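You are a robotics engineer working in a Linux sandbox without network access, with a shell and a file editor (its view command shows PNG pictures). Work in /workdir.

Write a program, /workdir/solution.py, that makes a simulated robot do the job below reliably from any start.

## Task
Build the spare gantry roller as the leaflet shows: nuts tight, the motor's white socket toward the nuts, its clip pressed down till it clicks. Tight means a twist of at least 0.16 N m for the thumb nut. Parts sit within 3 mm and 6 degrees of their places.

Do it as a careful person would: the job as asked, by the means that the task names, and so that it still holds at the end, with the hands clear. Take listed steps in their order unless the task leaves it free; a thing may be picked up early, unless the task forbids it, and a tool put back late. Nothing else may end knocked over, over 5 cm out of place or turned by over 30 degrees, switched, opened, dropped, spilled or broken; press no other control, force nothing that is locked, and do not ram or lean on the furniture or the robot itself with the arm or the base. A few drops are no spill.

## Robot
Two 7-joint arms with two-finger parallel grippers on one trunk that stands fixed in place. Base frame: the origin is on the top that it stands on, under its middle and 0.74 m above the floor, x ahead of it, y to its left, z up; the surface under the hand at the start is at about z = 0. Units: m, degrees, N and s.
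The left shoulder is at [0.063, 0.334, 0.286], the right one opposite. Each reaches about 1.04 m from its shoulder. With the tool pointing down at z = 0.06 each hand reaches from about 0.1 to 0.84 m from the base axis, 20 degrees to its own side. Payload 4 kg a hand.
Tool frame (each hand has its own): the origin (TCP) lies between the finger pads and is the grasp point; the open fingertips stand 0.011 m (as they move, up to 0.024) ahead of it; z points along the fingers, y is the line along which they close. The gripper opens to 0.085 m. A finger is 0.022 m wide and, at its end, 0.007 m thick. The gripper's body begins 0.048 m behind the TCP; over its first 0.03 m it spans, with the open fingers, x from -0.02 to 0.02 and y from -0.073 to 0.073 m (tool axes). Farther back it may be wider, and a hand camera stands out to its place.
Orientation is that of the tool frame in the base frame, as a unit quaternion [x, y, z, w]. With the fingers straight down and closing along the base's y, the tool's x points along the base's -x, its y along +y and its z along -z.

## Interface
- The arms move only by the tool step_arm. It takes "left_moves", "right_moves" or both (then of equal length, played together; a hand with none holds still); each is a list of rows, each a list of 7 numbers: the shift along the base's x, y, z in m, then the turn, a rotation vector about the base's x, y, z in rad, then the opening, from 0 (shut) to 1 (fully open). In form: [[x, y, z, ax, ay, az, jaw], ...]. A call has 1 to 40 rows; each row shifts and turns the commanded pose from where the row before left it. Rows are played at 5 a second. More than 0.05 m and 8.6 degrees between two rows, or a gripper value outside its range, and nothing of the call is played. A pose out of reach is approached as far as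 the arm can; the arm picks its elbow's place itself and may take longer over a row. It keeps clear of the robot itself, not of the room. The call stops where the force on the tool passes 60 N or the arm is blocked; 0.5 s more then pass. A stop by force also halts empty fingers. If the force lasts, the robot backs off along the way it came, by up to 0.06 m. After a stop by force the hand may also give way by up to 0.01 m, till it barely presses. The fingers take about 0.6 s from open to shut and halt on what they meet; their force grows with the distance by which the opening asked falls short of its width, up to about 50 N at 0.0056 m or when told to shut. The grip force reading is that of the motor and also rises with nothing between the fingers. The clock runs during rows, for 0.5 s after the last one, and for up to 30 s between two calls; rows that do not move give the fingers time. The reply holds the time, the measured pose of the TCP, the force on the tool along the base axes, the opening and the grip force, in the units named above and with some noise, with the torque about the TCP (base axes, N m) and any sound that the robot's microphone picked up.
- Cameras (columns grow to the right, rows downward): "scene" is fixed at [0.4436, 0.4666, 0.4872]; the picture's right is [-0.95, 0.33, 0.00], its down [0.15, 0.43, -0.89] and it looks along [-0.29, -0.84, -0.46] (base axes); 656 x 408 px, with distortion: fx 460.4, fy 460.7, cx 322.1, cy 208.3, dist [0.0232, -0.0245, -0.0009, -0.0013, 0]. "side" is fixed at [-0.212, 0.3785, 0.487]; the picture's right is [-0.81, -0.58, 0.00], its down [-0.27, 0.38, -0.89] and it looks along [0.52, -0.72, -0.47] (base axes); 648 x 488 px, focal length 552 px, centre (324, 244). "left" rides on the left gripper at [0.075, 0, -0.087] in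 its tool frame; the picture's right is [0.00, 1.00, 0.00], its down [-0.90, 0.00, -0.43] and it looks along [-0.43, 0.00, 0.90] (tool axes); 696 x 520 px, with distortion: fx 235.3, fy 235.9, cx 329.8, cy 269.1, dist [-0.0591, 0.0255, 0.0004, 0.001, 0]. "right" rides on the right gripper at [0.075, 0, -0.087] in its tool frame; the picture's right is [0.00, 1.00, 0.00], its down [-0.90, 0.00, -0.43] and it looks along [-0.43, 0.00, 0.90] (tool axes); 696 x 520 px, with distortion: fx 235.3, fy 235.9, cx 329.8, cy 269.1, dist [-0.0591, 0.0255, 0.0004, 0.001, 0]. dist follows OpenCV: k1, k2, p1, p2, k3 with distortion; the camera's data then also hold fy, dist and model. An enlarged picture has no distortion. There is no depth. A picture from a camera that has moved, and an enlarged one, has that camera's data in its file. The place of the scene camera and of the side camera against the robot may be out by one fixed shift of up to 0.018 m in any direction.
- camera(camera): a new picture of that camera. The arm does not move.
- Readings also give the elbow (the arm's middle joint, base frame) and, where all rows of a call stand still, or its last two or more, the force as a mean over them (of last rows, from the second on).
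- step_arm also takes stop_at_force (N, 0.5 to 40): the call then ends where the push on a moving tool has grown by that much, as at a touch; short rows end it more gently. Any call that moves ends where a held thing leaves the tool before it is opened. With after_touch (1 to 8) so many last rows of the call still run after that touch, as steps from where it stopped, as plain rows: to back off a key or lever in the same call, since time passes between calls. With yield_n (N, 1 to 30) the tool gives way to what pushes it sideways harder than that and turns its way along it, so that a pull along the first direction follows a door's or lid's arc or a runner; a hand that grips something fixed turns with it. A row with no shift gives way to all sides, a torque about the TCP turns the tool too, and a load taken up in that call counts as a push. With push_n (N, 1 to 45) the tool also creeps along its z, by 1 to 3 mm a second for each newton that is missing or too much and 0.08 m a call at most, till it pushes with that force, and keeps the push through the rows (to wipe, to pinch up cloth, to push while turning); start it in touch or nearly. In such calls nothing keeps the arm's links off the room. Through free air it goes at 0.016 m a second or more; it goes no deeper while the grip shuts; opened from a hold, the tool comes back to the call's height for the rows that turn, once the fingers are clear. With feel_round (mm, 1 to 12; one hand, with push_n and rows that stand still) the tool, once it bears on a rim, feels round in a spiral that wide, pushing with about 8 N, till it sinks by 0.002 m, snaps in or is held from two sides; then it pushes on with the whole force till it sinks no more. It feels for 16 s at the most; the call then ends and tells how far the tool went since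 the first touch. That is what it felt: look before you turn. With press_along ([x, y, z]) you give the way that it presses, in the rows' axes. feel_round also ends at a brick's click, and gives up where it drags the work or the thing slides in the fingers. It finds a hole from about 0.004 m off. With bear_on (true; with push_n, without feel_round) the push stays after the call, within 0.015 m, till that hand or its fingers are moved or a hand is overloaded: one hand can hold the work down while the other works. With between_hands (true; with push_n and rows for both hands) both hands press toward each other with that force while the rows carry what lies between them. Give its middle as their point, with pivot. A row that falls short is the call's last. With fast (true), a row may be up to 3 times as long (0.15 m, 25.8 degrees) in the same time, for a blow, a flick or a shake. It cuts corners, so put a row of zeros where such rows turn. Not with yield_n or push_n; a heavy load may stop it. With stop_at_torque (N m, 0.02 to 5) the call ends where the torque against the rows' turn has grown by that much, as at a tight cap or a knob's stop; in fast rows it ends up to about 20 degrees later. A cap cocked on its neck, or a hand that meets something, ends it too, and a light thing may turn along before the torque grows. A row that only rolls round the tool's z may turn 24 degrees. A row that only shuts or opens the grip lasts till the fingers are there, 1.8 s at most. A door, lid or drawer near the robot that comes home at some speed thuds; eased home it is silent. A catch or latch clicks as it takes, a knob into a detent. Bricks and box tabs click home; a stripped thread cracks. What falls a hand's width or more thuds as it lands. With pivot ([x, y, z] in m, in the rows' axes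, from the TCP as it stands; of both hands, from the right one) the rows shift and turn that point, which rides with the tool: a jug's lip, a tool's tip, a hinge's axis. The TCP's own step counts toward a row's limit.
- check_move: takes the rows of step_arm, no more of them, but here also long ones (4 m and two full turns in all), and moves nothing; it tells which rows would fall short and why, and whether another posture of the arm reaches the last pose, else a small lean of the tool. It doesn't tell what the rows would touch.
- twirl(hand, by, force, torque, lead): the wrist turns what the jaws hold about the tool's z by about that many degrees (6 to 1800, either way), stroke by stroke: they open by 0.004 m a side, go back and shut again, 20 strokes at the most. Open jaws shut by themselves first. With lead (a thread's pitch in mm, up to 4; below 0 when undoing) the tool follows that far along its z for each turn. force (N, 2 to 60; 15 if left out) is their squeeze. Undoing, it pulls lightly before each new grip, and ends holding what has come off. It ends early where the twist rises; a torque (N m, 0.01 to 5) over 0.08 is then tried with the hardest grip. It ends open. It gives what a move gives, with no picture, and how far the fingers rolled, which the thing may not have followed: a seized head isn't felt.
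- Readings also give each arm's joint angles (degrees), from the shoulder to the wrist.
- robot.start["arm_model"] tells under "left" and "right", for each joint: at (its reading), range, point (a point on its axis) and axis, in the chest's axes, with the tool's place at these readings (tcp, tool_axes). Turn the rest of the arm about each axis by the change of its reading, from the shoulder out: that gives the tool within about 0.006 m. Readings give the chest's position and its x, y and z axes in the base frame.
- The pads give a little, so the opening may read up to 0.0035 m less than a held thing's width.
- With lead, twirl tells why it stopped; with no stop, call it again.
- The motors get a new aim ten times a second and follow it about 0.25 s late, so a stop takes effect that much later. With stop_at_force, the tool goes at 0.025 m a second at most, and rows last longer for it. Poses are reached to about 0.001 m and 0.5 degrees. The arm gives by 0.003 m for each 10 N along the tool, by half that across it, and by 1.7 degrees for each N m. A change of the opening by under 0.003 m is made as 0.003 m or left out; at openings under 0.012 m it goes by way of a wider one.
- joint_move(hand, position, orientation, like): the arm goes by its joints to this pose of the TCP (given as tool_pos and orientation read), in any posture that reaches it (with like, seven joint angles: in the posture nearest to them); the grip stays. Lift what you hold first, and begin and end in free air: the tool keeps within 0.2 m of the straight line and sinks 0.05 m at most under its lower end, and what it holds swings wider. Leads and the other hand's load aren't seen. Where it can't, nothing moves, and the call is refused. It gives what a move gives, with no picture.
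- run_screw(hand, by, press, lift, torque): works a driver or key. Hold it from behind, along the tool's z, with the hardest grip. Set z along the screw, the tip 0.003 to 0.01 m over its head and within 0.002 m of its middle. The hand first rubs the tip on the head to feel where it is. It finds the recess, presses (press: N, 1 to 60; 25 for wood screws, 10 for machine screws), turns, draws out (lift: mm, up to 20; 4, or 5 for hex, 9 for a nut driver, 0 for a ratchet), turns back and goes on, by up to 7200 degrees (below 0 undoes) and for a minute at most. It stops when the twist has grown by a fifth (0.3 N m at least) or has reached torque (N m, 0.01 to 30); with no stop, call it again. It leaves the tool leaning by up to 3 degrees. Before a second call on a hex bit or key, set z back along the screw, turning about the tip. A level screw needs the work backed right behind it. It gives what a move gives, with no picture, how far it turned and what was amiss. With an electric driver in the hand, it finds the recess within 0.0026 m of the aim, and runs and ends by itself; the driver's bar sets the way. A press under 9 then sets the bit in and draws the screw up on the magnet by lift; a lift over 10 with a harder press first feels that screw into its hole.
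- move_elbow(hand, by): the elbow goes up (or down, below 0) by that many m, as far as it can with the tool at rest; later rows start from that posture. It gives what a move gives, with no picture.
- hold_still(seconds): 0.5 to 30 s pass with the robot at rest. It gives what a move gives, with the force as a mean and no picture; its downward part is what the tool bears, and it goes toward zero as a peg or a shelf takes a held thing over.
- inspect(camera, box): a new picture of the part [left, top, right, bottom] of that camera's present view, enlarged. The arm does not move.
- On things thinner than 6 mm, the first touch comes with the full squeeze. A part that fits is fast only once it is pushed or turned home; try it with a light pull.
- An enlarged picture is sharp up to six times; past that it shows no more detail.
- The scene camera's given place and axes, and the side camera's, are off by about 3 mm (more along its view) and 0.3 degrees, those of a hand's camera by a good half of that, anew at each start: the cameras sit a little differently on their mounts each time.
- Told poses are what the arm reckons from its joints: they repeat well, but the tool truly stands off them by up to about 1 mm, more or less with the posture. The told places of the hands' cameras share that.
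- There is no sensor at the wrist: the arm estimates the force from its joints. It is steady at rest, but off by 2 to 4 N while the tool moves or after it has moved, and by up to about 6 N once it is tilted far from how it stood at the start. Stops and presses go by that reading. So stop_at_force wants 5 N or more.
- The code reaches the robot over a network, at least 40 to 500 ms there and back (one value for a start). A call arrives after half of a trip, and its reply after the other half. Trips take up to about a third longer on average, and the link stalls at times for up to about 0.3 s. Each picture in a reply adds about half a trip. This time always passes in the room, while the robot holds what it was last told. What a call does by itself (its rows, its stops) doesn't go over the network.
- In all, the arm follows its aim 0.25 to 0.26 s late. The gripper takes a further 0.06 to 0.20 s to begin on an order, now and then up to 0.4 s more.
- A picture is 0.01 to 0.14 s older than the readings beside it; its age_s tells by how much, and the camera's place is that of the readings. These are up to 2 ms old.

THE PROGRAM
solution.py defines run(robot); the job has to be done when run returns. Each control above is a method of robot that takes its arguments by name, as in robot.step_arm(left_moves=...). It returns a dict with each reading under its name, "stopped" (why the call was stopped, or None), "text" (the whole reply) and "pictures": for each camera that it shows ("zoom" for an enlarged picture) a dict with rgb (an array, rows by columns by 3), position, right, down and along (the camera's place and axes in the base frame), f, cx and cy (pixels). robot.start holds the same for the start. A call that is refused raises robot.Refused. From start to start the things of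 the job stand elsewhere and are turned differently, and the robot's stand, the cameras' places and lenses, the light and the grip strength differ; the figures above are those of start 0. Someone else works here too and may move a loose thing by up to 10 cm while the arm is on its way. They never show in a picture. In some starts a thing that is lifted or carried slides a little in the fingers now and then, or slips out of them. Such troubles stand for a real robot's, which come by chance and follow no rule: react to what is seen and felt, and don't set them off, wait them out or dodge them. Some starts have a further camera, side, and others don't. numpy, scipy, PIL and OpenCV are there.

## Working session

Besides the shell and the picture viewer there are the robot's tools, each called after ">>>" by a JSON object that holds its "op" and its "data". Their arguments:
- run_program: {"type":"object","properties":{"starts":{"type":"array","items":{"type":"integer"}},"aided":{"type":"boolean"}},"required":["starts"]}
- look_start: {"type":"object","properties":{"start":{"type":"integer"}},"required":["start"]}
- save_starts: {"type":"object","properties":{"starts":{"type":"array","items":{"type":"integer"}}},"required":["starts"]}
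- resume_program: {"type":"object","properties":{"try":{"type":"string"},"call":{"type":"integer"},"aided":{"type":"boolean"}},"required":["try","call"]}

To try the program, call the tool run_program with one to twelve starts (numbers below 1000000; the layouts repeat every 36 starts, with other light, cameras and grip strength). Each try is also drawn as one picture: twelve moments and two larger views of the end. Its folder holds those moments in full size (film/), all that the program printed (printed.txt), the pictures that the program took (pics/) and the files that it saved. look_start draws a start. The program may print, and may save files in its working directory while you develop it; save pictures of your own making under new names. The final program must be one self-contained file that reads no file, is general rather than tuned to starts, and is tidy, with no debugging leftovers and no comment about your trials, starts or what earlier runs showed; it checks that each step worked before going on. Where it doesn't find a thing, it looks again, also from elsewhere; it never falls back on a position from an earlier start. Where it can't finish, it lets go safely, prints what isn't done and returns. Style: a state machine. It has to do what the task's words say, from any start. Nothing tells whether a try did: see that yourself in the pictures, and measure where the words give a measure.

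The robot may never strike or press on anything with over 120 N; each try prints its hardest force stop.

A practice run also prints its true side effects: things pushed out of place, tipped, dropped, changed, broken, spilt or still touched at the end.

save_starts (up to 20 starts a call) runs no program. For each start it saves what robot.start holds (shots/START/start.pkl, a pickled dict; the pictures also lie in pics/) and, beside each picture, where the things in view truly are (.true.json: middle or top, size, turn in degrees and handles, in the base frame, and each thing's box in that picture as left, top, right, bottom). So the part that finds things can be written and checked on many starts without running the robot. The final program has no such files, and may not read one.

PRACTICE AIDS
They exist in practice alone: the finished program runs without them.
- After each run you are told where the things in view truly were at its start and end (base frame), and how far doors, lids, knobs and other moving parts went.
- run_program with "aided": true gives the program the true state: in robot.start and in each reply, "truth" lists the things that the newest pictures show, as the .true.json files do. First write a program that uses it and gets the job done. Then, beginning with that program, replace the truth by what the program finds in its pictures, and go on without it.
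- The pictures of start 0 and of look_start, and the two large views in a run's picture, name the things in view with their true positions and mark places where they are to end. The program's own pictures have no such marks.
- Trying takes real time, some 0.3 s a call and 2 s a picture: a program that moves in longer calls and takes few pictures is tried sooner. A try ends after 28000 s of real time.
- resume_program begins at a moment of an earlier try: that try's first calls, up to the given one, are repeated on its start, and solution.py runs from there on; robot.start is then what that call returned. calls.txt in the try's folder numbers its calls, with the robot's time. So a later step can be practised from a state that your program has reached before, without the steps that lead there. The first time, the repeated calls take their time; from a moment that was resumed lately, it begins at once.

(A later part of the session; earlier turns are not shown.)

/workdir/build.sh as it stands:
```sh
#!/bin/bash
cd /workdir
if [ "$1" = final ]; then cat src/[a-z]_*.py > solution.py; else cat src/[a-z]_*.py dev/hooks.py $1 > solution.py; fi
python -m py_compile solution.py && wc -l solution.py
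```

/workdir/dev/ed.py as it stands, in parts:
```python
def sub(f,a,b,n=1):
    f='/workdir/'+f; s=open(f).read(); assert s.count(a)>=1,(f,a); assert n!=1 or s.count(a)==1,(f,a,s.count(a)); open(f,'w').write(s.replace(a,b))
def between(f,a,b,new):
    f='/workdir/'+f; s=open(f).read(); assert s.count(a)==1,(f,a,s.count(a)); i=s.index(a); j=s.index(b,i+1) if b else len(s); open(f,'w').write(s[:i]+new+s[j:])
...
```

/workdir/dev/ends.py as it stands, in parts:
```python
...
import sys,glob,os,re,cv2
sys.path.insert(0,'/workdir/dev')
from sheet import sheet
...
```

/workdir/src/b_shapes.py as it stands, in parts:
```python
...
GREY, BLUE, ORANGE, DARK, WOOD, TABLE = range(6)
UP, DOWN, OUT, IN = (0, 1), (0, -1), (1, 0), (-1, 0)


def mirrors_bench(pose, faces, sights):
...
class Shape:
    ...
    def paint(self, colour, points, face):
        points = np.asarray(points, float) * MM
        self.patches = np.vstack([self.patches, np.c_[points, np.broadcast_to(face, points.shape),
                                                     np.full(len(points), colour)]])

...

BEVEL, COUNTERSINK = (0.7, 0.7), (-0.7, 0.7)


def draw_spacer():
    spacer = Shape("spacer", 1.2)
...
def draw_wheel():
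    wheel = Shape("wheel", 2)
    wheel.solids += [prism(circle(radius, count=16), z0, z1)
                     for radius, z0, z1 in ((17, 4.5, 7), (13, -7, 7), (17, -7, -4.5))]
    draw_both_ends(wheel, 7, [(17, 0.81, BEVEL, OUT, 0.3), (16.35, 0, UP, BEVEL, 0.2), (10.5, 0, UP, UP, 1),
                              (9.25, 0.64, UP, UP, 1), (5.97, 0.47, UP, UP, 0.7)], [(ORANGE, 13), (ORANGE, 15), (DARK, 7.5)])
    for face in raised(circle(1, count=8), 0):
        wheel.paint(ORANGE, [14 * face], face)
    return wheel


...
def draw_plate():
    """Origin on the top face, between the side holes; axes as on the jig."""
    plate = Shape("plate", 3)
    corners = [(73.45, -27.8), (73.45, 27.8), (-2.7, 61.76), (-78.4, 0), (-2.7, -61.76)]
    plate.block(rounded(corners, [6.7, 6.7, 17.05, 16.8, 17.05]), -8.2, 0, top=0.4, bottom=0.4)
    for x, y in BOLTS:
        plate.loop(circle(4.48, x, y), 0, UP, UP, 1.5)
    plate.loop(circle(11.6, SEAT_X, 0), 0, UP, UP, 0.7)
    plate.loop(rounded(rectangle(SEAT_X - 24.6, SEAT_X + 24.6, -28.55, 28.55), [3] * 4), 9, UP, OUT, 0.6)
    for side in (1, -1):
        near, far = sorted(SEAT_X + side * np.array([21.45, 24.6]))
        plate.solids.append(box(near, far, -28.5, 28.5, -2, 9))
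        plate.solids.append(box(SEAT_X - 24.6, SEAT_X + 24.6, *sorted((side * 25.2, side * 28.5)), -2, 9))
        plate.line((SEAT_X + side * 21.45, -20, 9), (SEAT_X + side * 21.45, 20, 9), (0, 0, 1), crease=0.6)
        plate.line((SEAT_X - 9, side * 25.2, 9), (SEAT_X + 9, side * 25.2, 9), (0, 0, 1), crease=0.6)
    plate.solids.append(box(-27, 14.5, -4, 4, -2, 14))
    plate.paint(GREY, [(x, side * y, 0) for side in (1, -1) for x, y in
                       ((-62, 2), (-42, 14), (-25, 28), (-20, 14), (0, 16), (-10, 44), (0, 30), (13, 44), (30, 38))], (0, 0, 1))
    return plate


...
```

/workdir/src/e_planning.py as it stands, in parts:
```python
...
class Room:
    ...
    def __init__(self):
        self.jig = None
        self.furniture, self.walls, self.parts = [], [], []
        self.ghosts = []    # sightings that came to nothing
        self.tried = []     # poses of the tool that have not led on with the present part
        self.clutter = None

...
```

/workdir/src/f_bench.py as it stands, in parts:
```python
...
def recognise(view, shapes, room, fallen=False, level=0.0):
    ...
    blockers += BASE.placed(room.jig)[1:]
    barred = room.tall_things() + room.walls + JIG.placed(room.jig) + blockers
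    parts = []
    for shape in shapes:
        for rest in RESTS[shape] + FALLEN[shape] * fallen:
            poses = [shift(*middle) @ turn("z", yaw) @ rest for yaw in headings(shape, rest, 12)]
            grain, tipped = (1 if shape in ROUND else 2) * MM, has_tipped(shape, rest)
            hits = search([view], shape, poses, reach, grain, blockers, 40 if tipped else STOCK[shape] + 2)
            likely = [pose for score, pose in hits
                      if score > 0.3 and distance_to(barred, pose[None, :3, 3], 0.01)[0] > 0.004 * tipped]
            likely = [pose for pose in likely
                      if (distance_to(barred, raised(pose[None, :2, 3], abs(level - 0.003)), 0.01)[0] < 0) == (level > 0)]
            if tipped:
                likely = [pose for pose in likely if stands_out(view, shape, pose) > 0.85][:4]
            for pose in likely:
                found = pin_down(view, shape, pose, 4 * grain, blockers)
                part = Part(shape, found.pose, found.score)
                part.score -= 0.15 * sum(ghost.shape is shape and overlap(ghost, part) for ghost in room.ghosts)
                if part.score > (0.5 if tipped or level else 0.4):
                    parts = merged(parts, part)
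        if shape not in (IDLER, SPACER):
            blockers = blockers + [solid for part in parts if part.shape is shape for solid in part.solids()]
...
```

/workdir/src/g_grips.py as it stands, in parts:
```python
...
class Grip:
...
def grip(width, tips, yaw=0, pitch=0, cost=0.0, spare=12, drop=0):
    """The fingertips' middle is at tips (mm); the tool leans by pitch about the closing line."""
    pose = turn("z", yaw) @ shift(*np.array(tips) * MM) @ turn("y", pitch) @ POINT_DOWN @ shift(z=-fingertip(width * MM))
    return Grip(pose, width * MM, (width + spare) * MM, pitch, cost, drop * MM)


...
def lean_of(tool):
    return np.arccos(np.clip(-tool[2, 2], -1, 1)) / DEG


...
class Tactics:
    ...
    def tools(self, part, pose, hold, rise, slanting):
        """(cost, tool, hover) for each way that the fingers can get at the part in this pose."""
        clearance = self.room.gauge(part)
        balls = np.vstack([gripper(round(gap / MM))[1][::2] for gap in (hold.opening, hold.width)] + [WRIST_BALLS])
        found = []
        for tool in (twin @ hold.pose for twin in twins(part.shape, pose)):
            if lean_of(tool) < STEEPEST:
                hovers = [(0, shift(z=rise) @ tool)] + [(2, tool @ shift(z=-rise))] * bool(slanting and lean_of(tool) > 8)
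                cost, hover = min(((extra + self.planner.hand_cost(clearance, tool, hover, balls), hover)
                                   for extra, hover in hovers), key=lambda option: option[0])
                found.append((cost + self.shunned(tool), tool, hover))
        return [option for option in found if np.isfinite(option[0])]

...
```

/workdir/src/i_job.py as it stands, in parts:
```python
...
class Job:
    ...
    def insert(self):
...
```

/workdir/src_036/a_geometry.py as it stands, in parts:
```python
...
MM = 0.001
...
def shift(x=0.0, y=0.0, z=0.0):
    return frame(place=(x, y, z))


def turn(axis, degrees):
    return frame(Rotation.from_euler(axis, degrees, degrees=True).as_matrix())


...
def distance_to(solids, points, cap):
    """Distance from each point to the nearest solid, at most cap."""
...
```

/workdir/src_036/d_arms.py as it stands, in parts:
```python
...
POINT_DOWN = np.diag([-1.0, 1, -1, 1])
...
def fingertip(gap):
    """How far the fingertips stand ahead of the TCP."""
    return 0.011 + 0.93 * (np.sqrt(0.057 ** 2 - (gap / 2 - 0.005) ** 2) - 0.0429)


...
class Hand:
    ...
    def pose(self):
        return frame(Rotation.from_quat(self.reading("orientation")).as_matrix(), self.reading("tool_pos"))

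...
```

```bash
cd /workdir; cat > /tmp/e.py <<'E'
import sys; sys.path.insert(0,'/workdir/dev')
from ed import *
sub(B,'''(5.97, 0.47, UP, UP, 0.7)], [(ORANGE, 13)''','''(5.97, 0.47, UP, UP, 0.7)],
                   [(ORANGE, 13)''')
sub(B,'''    plate.paint(GREY, [(x, side * y, 0) for side in (1, -1) for x, y in
                       ((-62, 2), (-42, 14), (-25, 28), (-20, 14), (0, 16), (-10, 44), (0, 30), (13, 44), (30, 38))], (0, 0, 1))
''','''    spots = ((-62, 2), (-42, 14), (-25, 28), (-20, 14), (0, 16), (-10, 44), (0, 30), (13, 44), (30, 38))
    plate.paint(GREY, [(x, side * y, 0) for side in (1, -1) for x, y in spots], (0, 0, 1))
''')
sub(B,'''                                                     np.full(len(points), colour)]])''','''                                                      np.full(len(points), colour)]])''')
sub(B,"BEVEL, COUNTERSINK = (0.7, 0.7), (-0.7, 0.7)\n\n\n","")
sub(B,"UP, DOWN, OUT, IN = (0, 1), (0, -1), (1, 0), (-1, 0)\n","UP, DOWN, OUT, IN = (0, 1), (0, -1), (1, 0), (-1, 0)\nBEVEL, COUNTERSINK = (0.7, 0.7), (-0.7, 0.7)\n")
between(F,"            likely = [pose for score, pose in hits\n","            if tipped:\n",'''            likely = [pose for score, pose in hits if score > 0.3 and is_possible(pose, tipped)]
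''')
sub(F,'''    parts = []
    for shape in shapes:
''','''
    def is_possible(pose, tipped):
        own, below = distance_to(barred, np.array([pose[:3, 3], (*pose[:2, 3], abs(level - 0.003))]), 0.01)
        return own > 0.004 * tipped and (below < 0) == (level > 0)

    parts = []
    for shape in shapes:
''')
sub(G,'''    pose = turn("z", yaw) @ shift(*np.array(tips) * MM) @ turn("y", pitch) @ POINT_DOWN @ shift(z=-fingertip(width * MM))
    return Grip(pose, width * MM,''','''    pose = turn("z", yaw) @ shift(*np.array(tips) * MM) @ turn("y", pitch) @ POINT_DOWN
    return Grip(pose @ shift(z=-fingertip(width * MM)), width * MM,''')
sub(G,'''                hovers = [(0, shift(z=rise) @ tool)] + [(2, tool @ shift(z=-rise))] * bool(slanting and lean_of(tool) > 8)
''','''                hovers = [(0, shift(z=rise) @ tool)]
                if slanting and lean_of(tool) > 8:
                    hovers.append((2, tool @ shift(z=-rise)))
''')
E
python /tmp/e.py; awk 'length>120{print FILENAME": "FNR": "$0}' src/*.py; cat src/c_vision.py; ./build.sh final
```

```text
# ---------------------------------------------------------------- seeing

def sample(image, pixels):
    """The image at an array of (column, row) places, which count from the picture's corner."""
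    flat = (pixels.reshape(-1, 2) - 0.5).astype(np.float32)
    padded = np.pad(flat, ((0, -len(flat) % 512), (0, 0))).reshape(-1, 512, 2)
    values = cv2.remap(image, padded, None, cv2.INTER_LINEAR, borderMode=cv2.BORDER_REPLICATE)
    return values.reshape(-1, *image.shape[2:])[:len(flat)].reshape(*pixels.shape[:-1], *image.shape[2:])


def tints(rgb):
    """Warmth, greenness and brightness, all as logarithms."""
    red, green, blue = np.moveaxis(np.log(np.asarray(rgb, np.float32) + 6), -1, 0)
    return np.stack([red - blue, 2 * green - red - blue, (red + green + blue) / 3], -1)


def bench_tint(rgb):
    """The commonest brown of a picture that shows much of the bench."""
    values = tints(cv2.GaussianBlur(rgb, (0, 0), 1.5)[::3, ::3]).reshape(-1, 3)
    brown = values[(values[:, 0] > 0.33) & (values[:, 0] < 1.0) & (values[:, 2] > 3.6)]
    return np.median(brown if len(brown) > 100 else values, axis=0)


def likeness(tint):
    """How well each tint, taken relative to the bench's, matches each of the named colours."""
    def over(value, limit, width):
        return np.clip(0.5 + (value - limit) / width, 0, 1)

    warm, green, level = np.moveaxis(tint, -1, 0)
    neutral = over(warm, -0.88, 0.15) * over(-warm, 0.28, 0.15)
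    return np.stack([
        neutral * over(level, -0.45, 0.4),
        over(-warm, 0.82, 0.2) * over(level, -1.1, 0.4),
        over(warm, 0.25, 0.2),
        np.maximum(over(-level, 0.8, 0.4), neutral * over(-level, -0.1, 0.4)),
        over(warm, -0.4, 0.15) * over(-warm, 0.05, 0.1) * over(level, 0.1, 0.3),
        over(-abs(warm), -0.21, 0.1) * over(-abs(green), -0.17, 0.1) * over(level, -1.3, 0.4),
    ], -1).astype(np.float32)


class View:
    """One picture, with its camera and with the solids that may hide things from it."""

    def __init__(self, picture, bench=None, blockers=()):
        self.rgb = picture["rgb"]
        axes = np.array([picture[name] for name in ("right", "down", "along")]).T
        self.pose = frame(Rotation.from_matrix(axes).as_matrix(), picture["position"])
        self.focal = np.array([picture["f"], picture.get("fy", picture["f"])])
        self.centre = np.array([picture["cx"], picture["cy"]])
        self.lens = np.array(picture.get("dist", np.zeros(5)), float)
        self.size = np.array(self.rgb.shape[1::-1])
        self.bench = bench_tint(self.rgb) if bench is None else bench
        self.blockers = list(blockers)
        self.tones = {}

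    @property
    def eye(self):
        return self.pose[:3, 3]

    def project(self, points):
        local = (points - self.eye) @ self.pose[:3, :3]
        flat = local[..., :2] / np.maximum(local[..., 2:], 1e-4)
        if self.lens.any():
            k1, k2, p1, p2, k3 = self.lens
            square = np.minimum((flat ** 2).sum(-1, keepdims=True), 4)
            radial = 1 + square * (k1 + square * (k2 + square * k3))
            skew = 2 * np.clip(flat @ (p2, p1), -0.1, 0.1)[..., None]
            flat = flat * (radial + skew) + square * (p2, p1)
        return flat * self.focal + self.centre

    def inside(self, pixels, margin=2):
        return ((pixels > margin) & (pixels < self.size - margin)).all(-1)

    def pixel_size(self, point):
        return max((point - self.eye) @ self.pose[:3, 2], 0.02) / self.focal[0]

    def tone(self, blur):
        """The picture's square root, blurred by about so many pixels, and its slope noise."""
        level = int(np.clip(round(2 * np.log2(blur)), -1, 8))
        if level not in self.tones:
            image = cv2.GaussianBlur(np.sqrt(self.rgb.astype(np.float32)), (0, 0), 2 ** (level / 2))
            noise = np.median(norm(image[::4, 2::4] - image[::4, :-2:4])) / 2
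            self.tones[level] = image, noise + 0.02 / 2 ** (level / 2)
        return self.tones[level]

    def colours_at(self, pixels, blur):
        return likeness(tints(sample(self.tone(blur)[0], pixels) ** 2) - self.bench)

    def match(self, points, tangents, reach):
        """Looks across each edge sample for the picture's edge: place, normal and trust."""
        pixels = self.project(points)
        along = unit(self.project(points + 1e-4 * tangents) - pixels)
        across = along[:, ::-1] * (1, -1)
        reach = max(reach / self.pixel_size(points.mean(0)), 1.2)
        stride = max(0.5, reach / 6)
        image, noise = self.tone(1.5 * stride)
        offsets = np.arange(-11, 12) * stride
        lanes = np.array([-2, 0, 2]) * stride
        strips = sample(image, pixels[:, None, None] + offsets[:, None] * across[:, None, None]
                        + lanes[:, None, None] * along[:, None, None])
        profile = strips.mean(1)
        slope = norm(profile[:, 2:] - profile[:, :-2]) / (2 * stride)
        askew = norm(strips[:, 2] - strips[:, 0])[:, 2:-2] / (4 * stride)
        before, peak, after = slope[:, :-2], slope[:, 1:-1], slope[:, 2:]
        trust = peak ** 2 / (peak ** 2 + 6 * askew ** 2 + (3 * noise) ** 2) * (peak >= before) * (peak > after)
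        merit = trust * peak ** 0.4 * np.exp(-0.5 * (offsets[2:-2] / reach) ** 2)
        best = np.arange(len(points)), merit.argmax(1)
        bend = np.minimum(before[best] - 2 * peak[best] + after[best], -1e-9)
        offset = offsets[2:-2][best[1]] + stride * np.clip((before[best] - after[best]) / (2 * bend), -0.5, 0.5)
        return pixels + offset[:, None] * across, across, trust[best]

    def chart(self, xs, ys, height, blockers):
        """The picture laid flat on a level plane, as layers of edge direction and of colour."""
        grain = xs[1] - xs[0]
        points = np.stack(np.broadcast_arrays(xs[:, None], ys[None, :], height), -1)
        pixels = self.project(points)
        seen = self.inside(pixels)
        if not seen.any():
            return None
        blur = 0.55 * grain / self.pixel_size(points[seen].mean(0))
        image = sample(self.tone(blur)[0], pixels)
        seen[seen] = ~hidden(points[seen], self.eye, blockers)
        slope_x, slope_y = np.gradient(image, axis=(0, 1))
        xx, yy, xy = (cv2.GaussianBlur((a * b).sum(-1), (0, 0), 0.7)
                      for a, b in ((slope_x, slope_x), (slope_y, slope_y), (slope_x, slope_y)))
        strength = xx + yy + 0.3 ** 2
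        colours = np.moveaxis(likeness(tints(image ** 2) - self.bench), -1, 0)
        return np.concatenate([[(yy - xx) / strength, -2 * xy / strength], colours]) * seen


def search(views, shape, poses, reach, grain, blockers=(), count=1):
    """Slides the shape over level planes, in each of the poses, by up to reach in x and y.

    Returns the best few (score, pose) pairs that lie apart from each other.
    """
    middle = poses[0][:3, 3]
    body = np.vstack([solid.corners for solid in shape.solids])
    height = np.percentile(carry(poses[0], shape.rims[:, :3])[:, 2], 75)
    spans = np.ceil(np.broadcast_to(reach, 2) / grain).astype(int)
    rim = int((1.3 * norm(body).max() + max(norm(pose[:2, 3] - middle[:2]) for pose in poses)) / grain) + 2
    xs, ys = (centre + np.arange(-span - rim, span + rim + 1) * grain for centre, span in zip(middle, spans))
    rows, columns = 2 * spans + 1
    scores = np.zeros((len(poses), rows, columns), np.float32)
    for view in views:
        layers = view.chart(xs, ys, height, [*view.blockers, *blockers])
        if layers is None:
            continue

        def cells(points):
            flat = view.eye + (points - view.eye) * ((height - view.eye[2]) / (points[:, 2:] - view.eye[2]))
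            return (flat[:, :2] - middle[:2]) / grain + rim

        for pose, score in zip(poses, scores):
            points, tangents, weights = shape.edges(pose, view.eye)
            thin = slice(None, None, max(1, len(points) // 90))
            points, tangents, weights = carry(pose, points[thin]), tangents[thin] @ pose[:3, :3].T, weights[thin]
            places = cells(points)
            along = cells(points + 1e-4 * tangents) - places
            angles = 2 * np.arctan2(along[:, 1], along[:, 0])
            spots, colours = shape.colours(pose, view.eye)
            weights = 0.65 * weights / max(weights.sum(), 1)
            terms = [*zip(itertools.repeat(0), places, weights * np.cos(angles)),
                     *zip(itertools.repeat(1), places, weights * np.sin(angles)),
                     *zip(2 + colours, cells(carry(pose, spots)), itertools.repeat(0.35 / max(len(spots), 1)))]
            for layer, (row, column), weight in terms:
                row, column = int(round(row)), int(round(column))
                if 0 <= row <= 2 * rim and 0 <= column <= 2 * rim:
                    score += np.float32(weight) * layers[layer, row:row + rows, column:column + columns]
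    best, which = scores.max(0) / len(views), scores.argmax(0)
    apart = int(0.5 * norm(body).max() / grain) + 1
    found = []
    for _ in range(count):
        row, column = np.unravel_index(best.argmax(), best.shape)
        offset = (np.array([row, column]) - spans) * grain
        found.append((float(best[row, column]), shift(*offset) @ poses[which[row, column]]))
        best[max(row - apart, 0):row + apart + 1, max(column - apart, 0):column + apart + 1] = -1
    return found


@dataclass
class Fit:
    pose: np.ndarray
    support: float = 0.0    # share of the expected edges that the pictures show
    colour: float = 0.0     # share of the patches that have the expected colour
    seen: float = 0.0       # share of the thing's edges that lie in plain view
    bonus: float = 0.0

    @property
    def score(self):
        return self.support * (0.4 + 0.6 * self.colour) * min(1.0, 0.4 + self.seen) + self.bonus


def leeway(sideways, vertical, tilt, yaw):
    """How far a fit may be expected to move a pose, from millimetres and degrees."""
    return np.array([sideways * MM, sideways * MM, vertical * MM, tilt * DEG, tilt * DEG, yaw * DEG])


def fit(views, shape, guess, slack, reaches, blockers=()):
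    """Pulls the shape's edges onto the pictures' edges, within ever smaller reaches (mm)."""
    pose, matches, seen = guess, [], 0.0
    for reach in np.array(reaches) * MM:
        matches, seen = [], 0.0
        for view in views:
            points, tangents, weights = shape.edges(pose, view.eye)
            world = carry(pose, points)
            keep = view.inside(view.project(world), 4)
            keep &= ~hidden(world, view.eye, [*view.blockers, *blockers], -0.3 * MM)
            if keep.sum() >= 8:
                seen = max(seen, weights[keep].sum() / weights.sum())
                matches.append((view, points[keep], weights[keep],
                                *view.match(world[keep], tangents[keep] @ pose[:3, :3].T, reach)))
        for _ in range(3):
            stiffness = np.diag(slack ** -2.0)
            pull = stiffness @ step_between(pose, guess)
            for view, points, weights, places, across, trust in matches:
                world = carry(pose, points)
                pixels = view.project(world)
                size = view.pixel_size(pose[:3, 3])
                gaps = ((places - pixels) * across).sum(1) * size
                slopes = ((view.project(world + 1e-5 * np.eye(3)[:, None]) - pixels) * across).sum(2).T * size / 1e-5
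                slopes = np.c_[slopes, np.cross(world - pose[:3, 3], slopes)]
                spread = max(reach / 3, size / 2)
                firmness = weights * trust / (spread ** 2 + gaps ** 2) * min(1, 60 / len(points))
                stiffness += slopes.T @ (slopes * firmness[:, None])
                pull += slopes.T @ (firmness * gaps)
            pose = nudged(pose, np.linalg.solve(stiffness, pull))
    if not matches:
        return Fit(guess)
    shown, expected, colours = 0.0, 0.0, []
    for view, points, weights, places, across, trust in matches:
        size = view.pixel_size(pose[:3, 3])
        gaps = ((places - view.project(carry(pose, points))) * across).sum(1) * size
        shown += (weights * trust * np.exp(-0.5 * (gaps / np.hypot(0.25 * MM, 0.6 * size)) ** 2)).sum()
        expected += weights.sum()
        spots, wanted = shape.colours(pose, view.eye, [*view.blockers, *blockers])
        pixels = view.project(carry(pose, spots))
        keep = view.inside(pixels)
        if keep.any():
            colours += list(view.colours_at(pixels[keep], 0.5 * MM / size)[np.arange(keep.sum()), wanted[keep]])
    return Fit(pose, shown / expected, np.mean(colours) if colours else 0.5, seen)
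2393 solution.py
```

```bash
cd /workdir; python - <<'E'
import ast,re,collections
s=open('solution.py').read(); t=ast.parse(s)
words=collections.Counter(re.findall(r'[A-Za-z_]\w*',s))
for n in ast.walk(t):
    if isinstance(n,(ast.FunctionDef,ast.ClassDef)) and words[n.name]<2: print('unused',n.name)
    if isinstance(n,ast.Name) and isinstance(n.ctx,ast.Store) and words[n.id]<2: print('unused var',n.id)
    if isinstance(n,ast.Attribute) and isinstance(n.ctx,ast.Store) and words[n.attr]<2: print('unused attr',n.attr)
    if isinstance(n,ast.FunctionDef):
        loads={x.id for x in ast.walk(n) if isinstance(x,ast.Name) and isinstance(x.ctx,ast.Load)}
        for x in ast.walk(n):
            if isinstance(x,ast.Name) and isinstance(x.ctx,ast.Store) and x.id not in loads and x.id!='_': print('unused local',n.name,x.id)
        for a in n.args.args:
            if a.arg not in loads and a.arg!='self': print('unused arg',n.name,a.arg)
E
timeout 500 python dev/mc2.py 1 0.05 3 9 10 2>&1 | cut -c1-300; ./build.sh; rm -rf src_037; cp -r src src_037; df -h /workdir | tail -1
```

```text
unused local search score
unused local search score
unused run
3 ok <verify: the wheel is not on its seat> drop-wheel [31s]
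9 ok <verify: the spacer is not on its seat> drop-spacer aside-spacer aside-clip [30s]
10 ok  [30s]
2520 solution.py
/dev/vda        252G  6.5G   75G   8% /
```

>>> {"op": "run_program", "data": {"starts": [189,191,193,201,202,204,205,214]}}

```text
start 189: the program ran to its end; ended at 926 s after 417 calls; force stops 0; side effects: none; picture: runs/037_start189/film.png
truly, at the start (base frame, m): spacer middle [0.271, 0.098, 0.005], turned 151.0 degrees; spacer middle [0.377, 0.059, 0.005], turned -36.0 degrees; grooved wheel middle [0.365, 0.194, 0.007], turned -4.0 degrees; spacer middle [0.36, -0.157, 0.005], turned -58.0 degrees; spacer middle [0.134, -0.001, 0.005], turned -48.0 degrees; grooved wheel middle [0.137, 0.101, 0.007], turned 51.0 degrees; spacer middle [0.143, 0.19, 0.005], turned 47.0 degrees; spacer middle [0.397, -0.057, 0.005], turned -121.0 degrees; grooved wheel middle [0.42, 0.162, 0.007], turned -4.0 degrees; belt idler middle [0.146, 0.319, 0.006], turned -103.0 degrees; belt idler middle [0.544, 0.222, 0.006], turned 96.0 degrees; motor plate middle [0.197, -0.229, 0.022], turned -174.0 degrees; stepper motor middle [0.042, -0.154, 0.038], turned 79.0 degrees; thumb nut middle [0.406, -0.315, 0.009], turned 95.0 degrees; thumb nut middle [0.332, -0.281, 0.009], turned -170.0 degrees; thumb nut middle [0.274, -0.507, 0.009], turned 85.0 degrees
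truly, at the end (base frame, m): spacer middle [0.281, -0.071, 0.021], turned 136.0 degrees; spacer middle [0.28, -0.071, 0.045], turned -38.0 degrees; grooved wheel middle [0.281, -0.071, 0.033], turned 7.0 degrees; spacer middle [0.23, -0.029, 0.021], turned -29.0 degrees; spacer middle [0.282, 0.012, 0.045], turned -50.0 degrees; grooved wheel middle [0.282, 0.012, 0.033], turned 2.0 degrees; spacer middle [0.229, -0.029, 0.045], turned 30.0 degrees; spacer middle [0.281, 0.012, 0.021], turned -123.0 degrees; grooved wheel middle [0.229, -0.029, 0.033], turned -5.0 degrees; belt idler middle [0.307, -0.044, 0.037], turned -45.0 degrees; belt idler middle [0.307, -0.016, 0.037], turned 116.0 degrees; motor plate middle [0.284, -0.029, 0.061], turned -90.0 degrees; stepper motor middle [0.326, -0.029, 0.067], turned -90.0 degrees; thumb nut middle [0.281, -0.072, 0.067], turned 79.0 degrees; thumb nut middle [0.282, 0.012, 0.067], turned 137.0 degrees; thumb nut middle [0.23, -0.029, 0.067], turned 35.0 degrees
A nut stands fast at a twist of 0.46 N m.
A nut stands fast at a twist of 0.37 N m.
A nut stands fast at a twist of 0.49 N m.
The clip has clicked; the gantry roller is built.

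start 191: the program ran to its end; ended at 2044 s after 778 calls; force stops 0; side effects: none; picture: runs/037_start191/film.png
truly, at the start (base frame, m): spacer middle [0.381, 0.325, 0.005], turned -143.0 degrees; spacer middle [0.3, 0.117, 0.005], turned -73.0 degrees; grooved wheel middle [0.399, -0.094, 0.007], turned -155.0 degrees; spacer middle [0.321, 0.345, 0.005], turned -68.0 degrees; spacer middle [0.177, -0.055, 0.005], turned 177.0 degrees; grooved wheel middle [0.148, 0.338, 0.007], turned -11.0 degrees; spacer middle [0.282, -0.161, 0.005], turned -134.0 degrees; spacer middle [0.133, -0.078, 0.005], turned -108.0 degrees; grooved wheel middle [0.197, 0.088, 0.007], turned -159.0 degrees; belt idler middle [0.257, 0.283, 0.006], turned 138.0 degrees; belt idler middle [0.305, 0.271, 0.006], turned -38.0 degrees; motor plate middle [0.158, -0.199, 0.013], turned 178.0 degrees; stepper motor middle [0.391, -0.266, 0.038], turned 8.0 degrees; thumb nut middle [0.18, -0.433, 0.009], turned -84.0 degrees; thumb nut middle [0.334, -0.336, 0.009], turned -167.0 degrees; thumb nut middle [0.176, -0.305, 0.009], turned -95.0 degrees
truly, at the end (base frame, m): spacer middle [0.281, 0.012, 0.045], turned 170.0 degrees; spacer middle [0.28, -0.072, 0.021], turned -92.0 degrees; grooved wheel middle [0.28, -0.072, 0.033], turned -127.0 degrees; spacer middle [0.28, -0.072, 0.045], turned -131.0 degrees; spacer middle [0.281, 0.012, 0.021], turned 140.0 degrees; grooved wheel middle [0.229, -0.029, 0.033], turned -11.0 degrees; spacer middle [0.229, -0.029, 0.045], turned 110.0 degrees; spacer middle [0.229, -0.029, 0.021], turned -124.0 degrees; grooved wheel middle [0.281, 0.012, 0.033], turned -160.0 degrees; belt idler middle [0.307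, -0.016, 0.037], turned 125.0 degrees; belt idler middle [0.307, -0.044, 0.037], turned -69.0 degrees; motor plate middle [0.283, -0.03, 0.061], turned -91.0 degrees; stepper motor middle [0.397, -0.114, 0.025], turned -176.0 degrees; thumb nut middle [0.28, -0.072, 0.067], turned 18.0 degrees; thumb nut middle [0.281, 0.012, 0.067], turned 150.0 degrees; thumb nut middle [0.229, -0.029, 0.067], turned 154.0 degrees
bring: the right arm was stopped: stopped (right hand): the held thing left the tool; the commanded pose is now the measured one
pick: the right arm was stopped: stopped in row 8 (right hand): the held thing left the tool; the commanded pose is now the measured one
choose: no way to take the spacer
A nut stands fast at a twist of 0.26 N m.
A nut stands fast at a twist of 0.27 N m.
A nut stands fast at a twist of 0.29 N m.
bring: the right arm was stopped: stopped (right hand): the held thing left the tool; the commanded pose is now the measured one
choose: no way to take the motor
approach: the motor is not where it was
choose: no way to take the motor
seek: no motor is to be seen
seek: no motor is to be seen
approach: the motor is not where it was
seek: no motor is to be seen
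seek: no motor is to be seen
seek: no motor is to be seen
approach: the motor is not where it was
seek: no motor is to be seen
seek: no motor is to be seen
Not done: motor, clip

start 193: the program ran to its end; ended at 1121 s after 457 calls; force stops 0; side effects: none; picture: runs/037_start193/film.png
truly, at the start (base frame, m): spacer middle [0.271, 0.119, 0.005], turned 119.0 degrees; spacer middle [0.419, 0.134, 0.005], turned -66.0 degrees; grooved wheel middle [0.029, 0.171, 0.007], turned 110.0 degrees; spacer middle [0.175, 0.049, 0.005], turned -58.0 degrees; spacer middle [0.384, -0.028, 0.005], turned 129.0 degrees; grooved wheel middle [0.097, 0.08, 0.007], turned -112.0 degrees; spacer middle [0.235, -0.129, 0.005], turned -121.0 degrees; spacer middle [0.234, 0.107, 0.005], turned -130.0 degrees; grooved wheel middle [0.129, -0.02, 0.007], turned 46.0 degrees; belt idler middle [0.202, 0.339, 0.006], turned -137.0 degrees; belt idler middle [0.356, 0.201, 0.006], turned 111.0 degrees; motor plate middle [0.38, -0.184, 0.025], turned -106.0 degrees; stepper motor middle [0.018, -0.241, 0.038], turned -180.0 degrees; thumb nut middle [0.21, -0.207, 0.009], turned 167.0 degrees; thumb nut middle [0.138, -0.469, 0.009], turned 162.0 degrees; thumb nut middle [0.32, -0.483, 0.009], turned 168.0 degrees
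truly, at the end (base frame, m): spacer middle [0.28, -0.072, 0.045], turned 103.0 degrees; spacer middle [0.229, -0.03, 0.045], turned -49.0 degrees; grooved wheel middle [0.229, -0.03, 0.033], turned 59.0 degrees; spacer middle [0.281, 0.012, 0.045], turned -80.0 degrees; spacer middle [0.281, 0.012, 0.021], turned 128.0 degrees; spacer middle [0.229, -0.03, 0.021], turned -115.0 degrees; spacer middle [0.28, -0.072, 0.021], turned -150.0 degrees; grooved wheel middle [0.281, 0.012, 0.033], turned -1.0 degrees; belt idler middle [0.307, -0.016, 0.037], turned -162.0 degrees; belt idler middle [0.307, -0.044, 0.037], turned 147.0 degrees; motor plate middle [0.283, -0.03, 0.061], turned -91.0 degrees; stepper motor middle [0.326, -0.031, 0.067], turned -91.0 degrees; thumb nut middle [0.28, -0.072, 0.067], turned 102.0 degrees; thumb nut middle [0.229, -0.029, 0.067], turned 117.0 degrees; thumb nut middle [0.281, 0.012, 0.067], turned -135.0 degrees; motor clip middle [0.329, -0.031, 0.083], turned -91.0 degrees
pick: the fingers did not get the idler
insert: the plate does not go down
A nut stands fast at a twist of 0.54 N m.
A nut stands fast at a twist of 0.46 N m.
A nut stands fast at a twist of 0.32 N m.
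The clip has clicked; the gantry roller is built.

start 201: the program ran to its end; ended at 993 s after 462 calls; force stops 0; side effects: none; picture: runs/037_start201/film.png
truly, at the start (base frame, m): spacer middle [0.444, 0.242, 0.005], turned 26.0 degrees; spacer middle [0.424, -0.005, 0.005], turned -57.0 degrees; grooved wheel middle [0.177, 0.099, 0.007], turned -51.0 degrees; spacer middle [0.11, 0.042, 0.005], turned -154.0 degrees; spacer middle [0.175, 0.048, 0.005], turned -27.0 degrees; grooved wheel middle [0.234, 0.367, 0.007], turned -81.0 degrees; spacer middle [0.339, 0.206, 0.005], turned 169.0 degrees; spacer middle [0.159, -0.038, 0.005], turned 15.0 degrees; grooved wheel middle [0.135, 0.199, 0.007], turned 173.0 degrees; belt idler middle [0.368, 0.079, 0.006], turned -131.0 degrees; belt idler middle [0.321, 0.27, 0.006], turned 120.0 degrees; motor plate middle [0.234, -0.2, 0.025], turned 60.0 degrees; stepper motor middle [0.081, -0.169, 0.038], turned -155.0 degrees; thumb nut middle [0.094, -0.247, 0.009], turned 131.0 degrees; thumb nut middle [0.378, -0.495, 0.009], turned 17.0 degrees; thumb nut middle [0.387, -0.127, 0.009], turned 76.0 degrees
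truly, at the end (base frame, m): spacer middle [0.23, -0.029, 0.045], turned 29.0 degrees; spacer middle [0.281, 0.012, 0.021], turned -40.0 degrees; grooved wheel middle [0.282, 0.012, 0.033], turned -79.0 degrees; spacer middle [0.28, -0.072, 0.021], turned -99.0 degrees; spacer middle [0.281, 0.012, 0.045], turned -44.0 degrees; grooved wheel middle [0.28, -0.072, 0.033], turned -114.0 degrees; spacer middle [0.28, -0.072, 0.045], turned 151.0 degrees; spacer middle [0.23, -0.029, 0.021], turned -6.0 degrees; grooved wheel middle [0.23, -0.029, 0.033], turned 119.0 degrees; belt idler middle [0.307, -0.016, 0.037], turned -115.0 degrees; belt idler middle [0.307, -0.044, 0.037], turned 90.0 degrees; motor plate middle [0.283, -0.029, 0.061], turned -90.0 degrees; stepper motor middle [0.326, -0.029, 0.067], turned -90.0 degrees; thumb nut middle [0.23, -0.029, 0.067], turned 110.0 degrees; thumb nut middle [0.281, -0.072, 0.067], turned 5.0 degrees; thumb nut middle [0.282, 0.012, 0.067], turned -33.0 degrees
pick: the fingers did not get the spacer
pick: the right arm was stopped: stopped in row 8 (right hand): the held thing left the tool; the commanded pose is now the measured one
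A nut stands fast at a twist of 0.33 N m.
A nut stands fast at a twist of 0.36 N m.
A nut stands fast at a twist of 0.32 N m.
pick: the left arm was stopped: stopped in row 6 (left hand): the held thing left the tool; the commanded pose is now the measured one
The clip has clicked; the gantry roller is built.

start 202: the program ran to its end; ended at 961 s after 418 calls; force stops 0; side effects: none; picture: runs/037_start202/film.png
truly, at the start (base frame, m): spacer middle [0.411, -0.054, 0.005], turned -2.0 degrees; spacer middle [0.18, 0.314, 0.005], turned 89.0 degrees; grooved wheel middle [0.334, 0.263, 0.007], turned -91.0 degrees; spacer middle [0.278, 0.214, 0.005], turned 92.0 degrees; spacer middle [0.397, 0.117, 0.005], turned 32.0 degrees; grooved wheel middle [0.464, 0.308, 0.007], turned 2.0 degrees; spacer middle [0.39, 0.004, 0.005], turned 133.0 degrees; spacer middle [0.304, 0.133, 0.005], turned 21.0 degrees; grooved wheel middle [0.425, 0.191, 0.007], turned 140.0 degrees; belt idler middle [0.151, -0.072, 0.006], turned -135.0 degrees; belt idler middle [0.178, 0.195, 0.006], turned 56.0 degrees; motor plate middle [0.294, -0.201, 0.025], turned -85.0 degrees; stepper motor middle [0.152, -0.311, 0.038], turned 61.0 degrees; thumb nut middle [0.352, -0.352, 0.009], turned -167.0 degrees; thumb nut middle [0.107, -0.008, 0.009], turned -43.0 degrees; thumb nut middle [0.463, -0.31, 0.009], turned -90.0 degrees
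truly, at the end (base frame, m): spacer middle [0.23, -0.029, 0.021], turned 13.0 degrees; spacer middle [0.23, -0.029, 0.045], turned 100.0 degrees; grooved wheel middle [0.281, -0.072, 0.033], turned -108.0 degrees; spacer middle [0.281, -0.071, 0.045], turned 74.0 degrees; spacer middle [0.282, 0.013, 0.045], turned 31.0 degrees; grooved wheel middle [0.229, -0.029, 0.033], turned -29.0 degrees; spacer middle [0.282, 0.012, 0.021], turned 130.0 degrees; spacer middle [0.281, -0.072, 0.021], turned 5.0 degrees; grooved wheel middle [0.282, 0.012, 0.033], turned 168.0 degrees; belt idler middle [0.307, -0.016, 0.037], turned 26.0 degrees; motor plate middle [0.284, -0.029, 0.061], turned -90.0 degrees; stepper motor middle [0.326, -0.029, 0.067], turned -90.0 degrees; thumb nut middle [0.282, 0.012, 0.067], turned -164.0 degrees; thumb nut middle [0.23, -0.029, 0.067], turned 113.0 degrees; thumb nut middle [0.281, -0.072, 0.067], turned -102.0 degrees; motor clip middle [0.329, -0.029, 0.083], turned 90.0 degrees
A nut stands fast at a twist of 0.38 N m.
A nut stands fast at a twist of 0.33 N m.
A nut stands fast at a twist of 0.27 N m.
The clip has clicked; the gantry roller is built.

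start 204: the program ran to its end; ended at 1033 s after 437 calls; force stops 0; side effects: none; picture: runs/037_start204/film.png
truly, at the start (base frame, m): spacer middle [0.363, -0.007, 0.005], turned 109.0 degrees; spacer middle [0.175, 0.364, 0.005], turned -126.0 degrees; grooved wheel middle [0.029, 0.097, 0.007], turned 0.0 degrees; spacer middle [0.21, 0.439, 0.005], turned 47.0 degrees; spacer middle [0.169, 0.308, 0.005], turned -25.0 degrees; grooved wheel middle [0.351, 0.297, 0.007], turned -95.0 degrees; spacer middle [0.208, 0.237, 0.005], turned 172.0 degrees; spacer middle [0.28, 0.318, 0.005], turned 76.0 degrees; grooved wheel middle [0.337, 0.449, 0.007], turned 31.0 degrees; belt idler middle [0.366, 0.148, 0.006], turned 49.0 degrees; belt idler middle [0.043, 0.183, 0.006], turned 75.0 degrees; motor plate middle [0.247, -0.065, 0.023], turned -75.0 degrees; stepper motor middle [0.029, -0.094, 0.038], turned 1.0 degrees; thumb nut middle [0.12, 0.017, 0.009], turned -16.0 degrees; thumb nut middle [0.117, -0.163, 0.009], turned 102.0 degrees; thumb nut middle [0.468, -0.222, 0.009], turned -155.0 degrees
truly, at the end (base frame, m): spacer middle [0.18, 0.121, 0.021], turned 138.0 degrees; spacer middle [0.231, 0.078, 0.045], turned -97.0 degrees; grooved wheel middle [0.231, 0.162, 0.033], turned -60.0 degrees; spacer middle [0.18, 0.121, 0.045], turned 83.0 degrees; spacer middle [0.231, 0.078, 0.021], turned 0.0 degrees; grooved wheel middle [0.231, 0.078, 0.033], turned -60.0 degrees; spacer middle [0.231, 0.162, 0.021], turned 165.0 degrees; spacer middle [0.231, 0.162, 0.045], turned 75.0 degrees; grooved wheel middle [0.18, 0.121, 0.033], turned 73.0 degrees; belt idler middle [0.257, 0.134, 0.037], turned 50.0 degrees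; belt idler middle [0.257, 0.106, 0.037], turned 15.0 degrees; motor plate middle [0.234, 0.12, 0.061], turned -91.0 degrees; stepper motor middle [0.276, 0.119, 0.067], turned -91.0 degrees; thumb nut middle [0.18, 0.121, 0.067], turned -158.0 degrees; thumb nut middle [0.231, 0.078, 0.067], turned -12.0 degrees; thumb nut middle [0.232, 0.162, 0.067], turned 150.0 degrees
pick: the right arm was stopped: stopped in row 8 (right hand): the held thing left the tool; the commanded pose is now the measured one
A nut stands fast at a twist of 0.57 N m.
A nut stands fast at a twist of 0.37 N m.
A nut stands fast at a twist of 0.32 N m.
The clip has clicked; the gantry roller is built.

start 205: the program ran to its end; ended at 1165 s after 451 calls; force stops 0; side effects: none; picture: runs/037_start205/film.png
truly, at the start (base frame, m): spacer middle [0.426, -0.261, 0.005], turned 143.0 degrees; spacer middle [0.396, -0.162, 0.005], turned -74.0 degrees; grooved wheel middle [0.163, -0.156, 0.007], turned 164.0 degrees; spacer middle [0.336, -0.13, 0.005], turned 164.0 degrees; spacer middle [0.504, 0.017, 0.005], turned 140.0 degrees; grooved wheel middle [0.261, -0.008, 0.007], turned 147.0 degrees; spacer middle [0.343, 0.148, 0.005], turned -46.0 degrees; spacer middle [0.428, -0.111, 0.005], turned 118.0 degrees; grooved wheel middle [0.167, -0.008, 0.007], turned 171.0 degrees; belt idler middle [0.205, 0.104, 0.006], turned 32.0 degrees; belt idler middle [0.189, -0.096, 0.006], turned 55.0 degrees; motor plate middle [0.239, -0.415, 0.022], turned 45.0 degrees; stepper motor middle [0.394, -0.687, 0.038], turned 17.0 degrees; thumb nut middle [0.212, -0.67, 0.009], turned -41.0 degrees; thumb nut middle [0.359, -0.565, 0.009], turned 64.0 degrees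; thumb nut middle [0.145, -0.59, 0.009], turned 166.0 degrees
truly, at the end (base frame, m): spacer middle [0.281, -0.188, 0.021], turned -157.0 degrees; spacer middle [0.28, -0.272, 0.021], turned -66.0 degrees; grooved wheel middle [0.282, -0.188, 0.033], turned 119.0 degrees; spacer middle [0.229, -0.229, 0.045], turned -87.0 degrees; spacer middle [0.281, -0.187, 0.045], turned -175.0 degrees; grooved wheel middle [0.281, -0.272, 0.033], turned 156.0 degrees; spacer middle [0.281, -0.271, 0.045], turned -37.0 degrees; spacer middle [0.229, -0.229, 0.021], turned 68.0 degrees; grooved wheel middle [0.229, -0.229, 0.033], turned -180.0 degrees; belt idler middle [0.307, -0.216, 0.037], turned -17.0 degrees; belt idler middle [0.307, -0.244, 0.037], turned 62.0 degrees; motor plate middle [0.284, -0.23, 0.061], turned -91.0 degrees; stepper motor middle [0.325, -0.23, 0.067], turned -91.0 degrees; thumb nut middle [0.23, -0.229, 0.067], turned 29.0 degrees; thumb nut middle [0.282, -0.188, 0.067], turned 157.0 degrees; thumb nut middle [0.281, -0.272, 0.067], turned -114.0 degrees
A nut stands fast at a twist of 0.27 N m.
A nut stands fast at a twist of 0.71 N m.
A nut stands fast at a twist of 0.41 N m.
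The clip has clicked; the gantry roller is built.

start 214: the program ran to its end; ended at 1783 s after 795 calls; force stops 0; side effects: none; picture: runs/037_start214/film.png
truly, at the start (base frame, m): spacer middle [0.409, -0.026, 0.005], turned -108.0 degrees; spacer middle [0.038, 0.258, 0.005], turned -175.0 degrees; grooved wheel middle [0.117, 0.173, 0.007], turned -42.0 degrees; spacer middle [0.275, 0.34, 0.005], turned 108.0 degrees; spacer middle [0.458, 0.281, 0.005], turned -33.0 degrees; grooved wheel middle [0.327, 0.241, 0.007], turned -102.0 degrees; spacer middle [0.117, -0.024, 0.005], turned -108.0 degrees; spacer middle [0.385, 0.321, 0.005], turned -1.0 degrees; grooved wheel middle [0.392, 0.078, 0.007], turned -46.0 degrees; belt idler middle [0.376, 0.228, 0.006], turned -48.0 degrees; belt idler middle [0.137, -0.072, 0.006], turned -45.0 degrees; motor plate middle [0.293, -0.245, 0.025], turned -71.0 degrees; stepper motor middle [0.11, -0.174, 0.038], turned 39.0 degrees; thumb nut middle [0.073, -0.24, 0.009], turned -156.0 degrees; thumb nut middle [0.131, -0.407, 0.009], turned -39.0 degrees; thumb nut middle [0.238, -0.471, 0.009], turned 175.0 degrees
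truly, at the end (base frame, m): spacer middle [0.282, 0.012, 0.021], turned -93.0 degrees; grooved wheel middle [0.28, -0.072, 0.033], turned -87.0 degrees; spacer middle [0.282, 0.013, 0.045], turned 91.0 degrees; spacer middle [0.23, -0.029, 0.021], turned -64.0 degrees; grooved wheel middle [0.23, -0.029, 0.033], turned -109.0 degrees; spacer middle [0.28, -0.072, 0.021], turned -110.0 degrees; spacer middle [0.28, -0.072, 0.045], turned 28.0 degrees; grooved wheel middle [0.282, 0.012, 0.033], turned -33.0 degrees; belt idler middle [0.307, -0.016, 0.037], turned -63.0 degrees; belt idler middle [0.307, -0.044, 0.037], turned -31.0 degrees; motor plate middle [0.284, -0.03, 0.061], turned -91.0 degrees; stepper motor middle [0.028, -0.094, 0.02], turned 44.0 degrees; thumb nut middle [0.23, -0.029, 0.067], turned 108.0 degrees; thumb nut middle [0.28, -0.072, 0.067], turned 54.0 degrees; thumb nut middle [0.282, 0.012, 0.067], turned 104.0 degrees; motor clip middle [0.391, -0.205, 0.01], turned 137.0 degrees
approach: no clear route for the right arm
A nut stands fast at a twist of 0.45 N m.
A nut stands fast at a twist of 0.57 N m.
A nut stands fast at a twist of 0.52 N m.
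approach: the motor is not where it was
choose: no way to take the motor
choose: no way to take the motor
choose: no way to take the motor
approach: the motor is not where it was
choose: no way to take the motor
seek: no motor is to be seen
approach: the motor is not where it was
seek: no motor is to be seen
seek: no motor is to be seen
seek: no motor is to be seen
seek: no motor is to be seen
seek: no motor is to be seen
Not done: motor, clip
```

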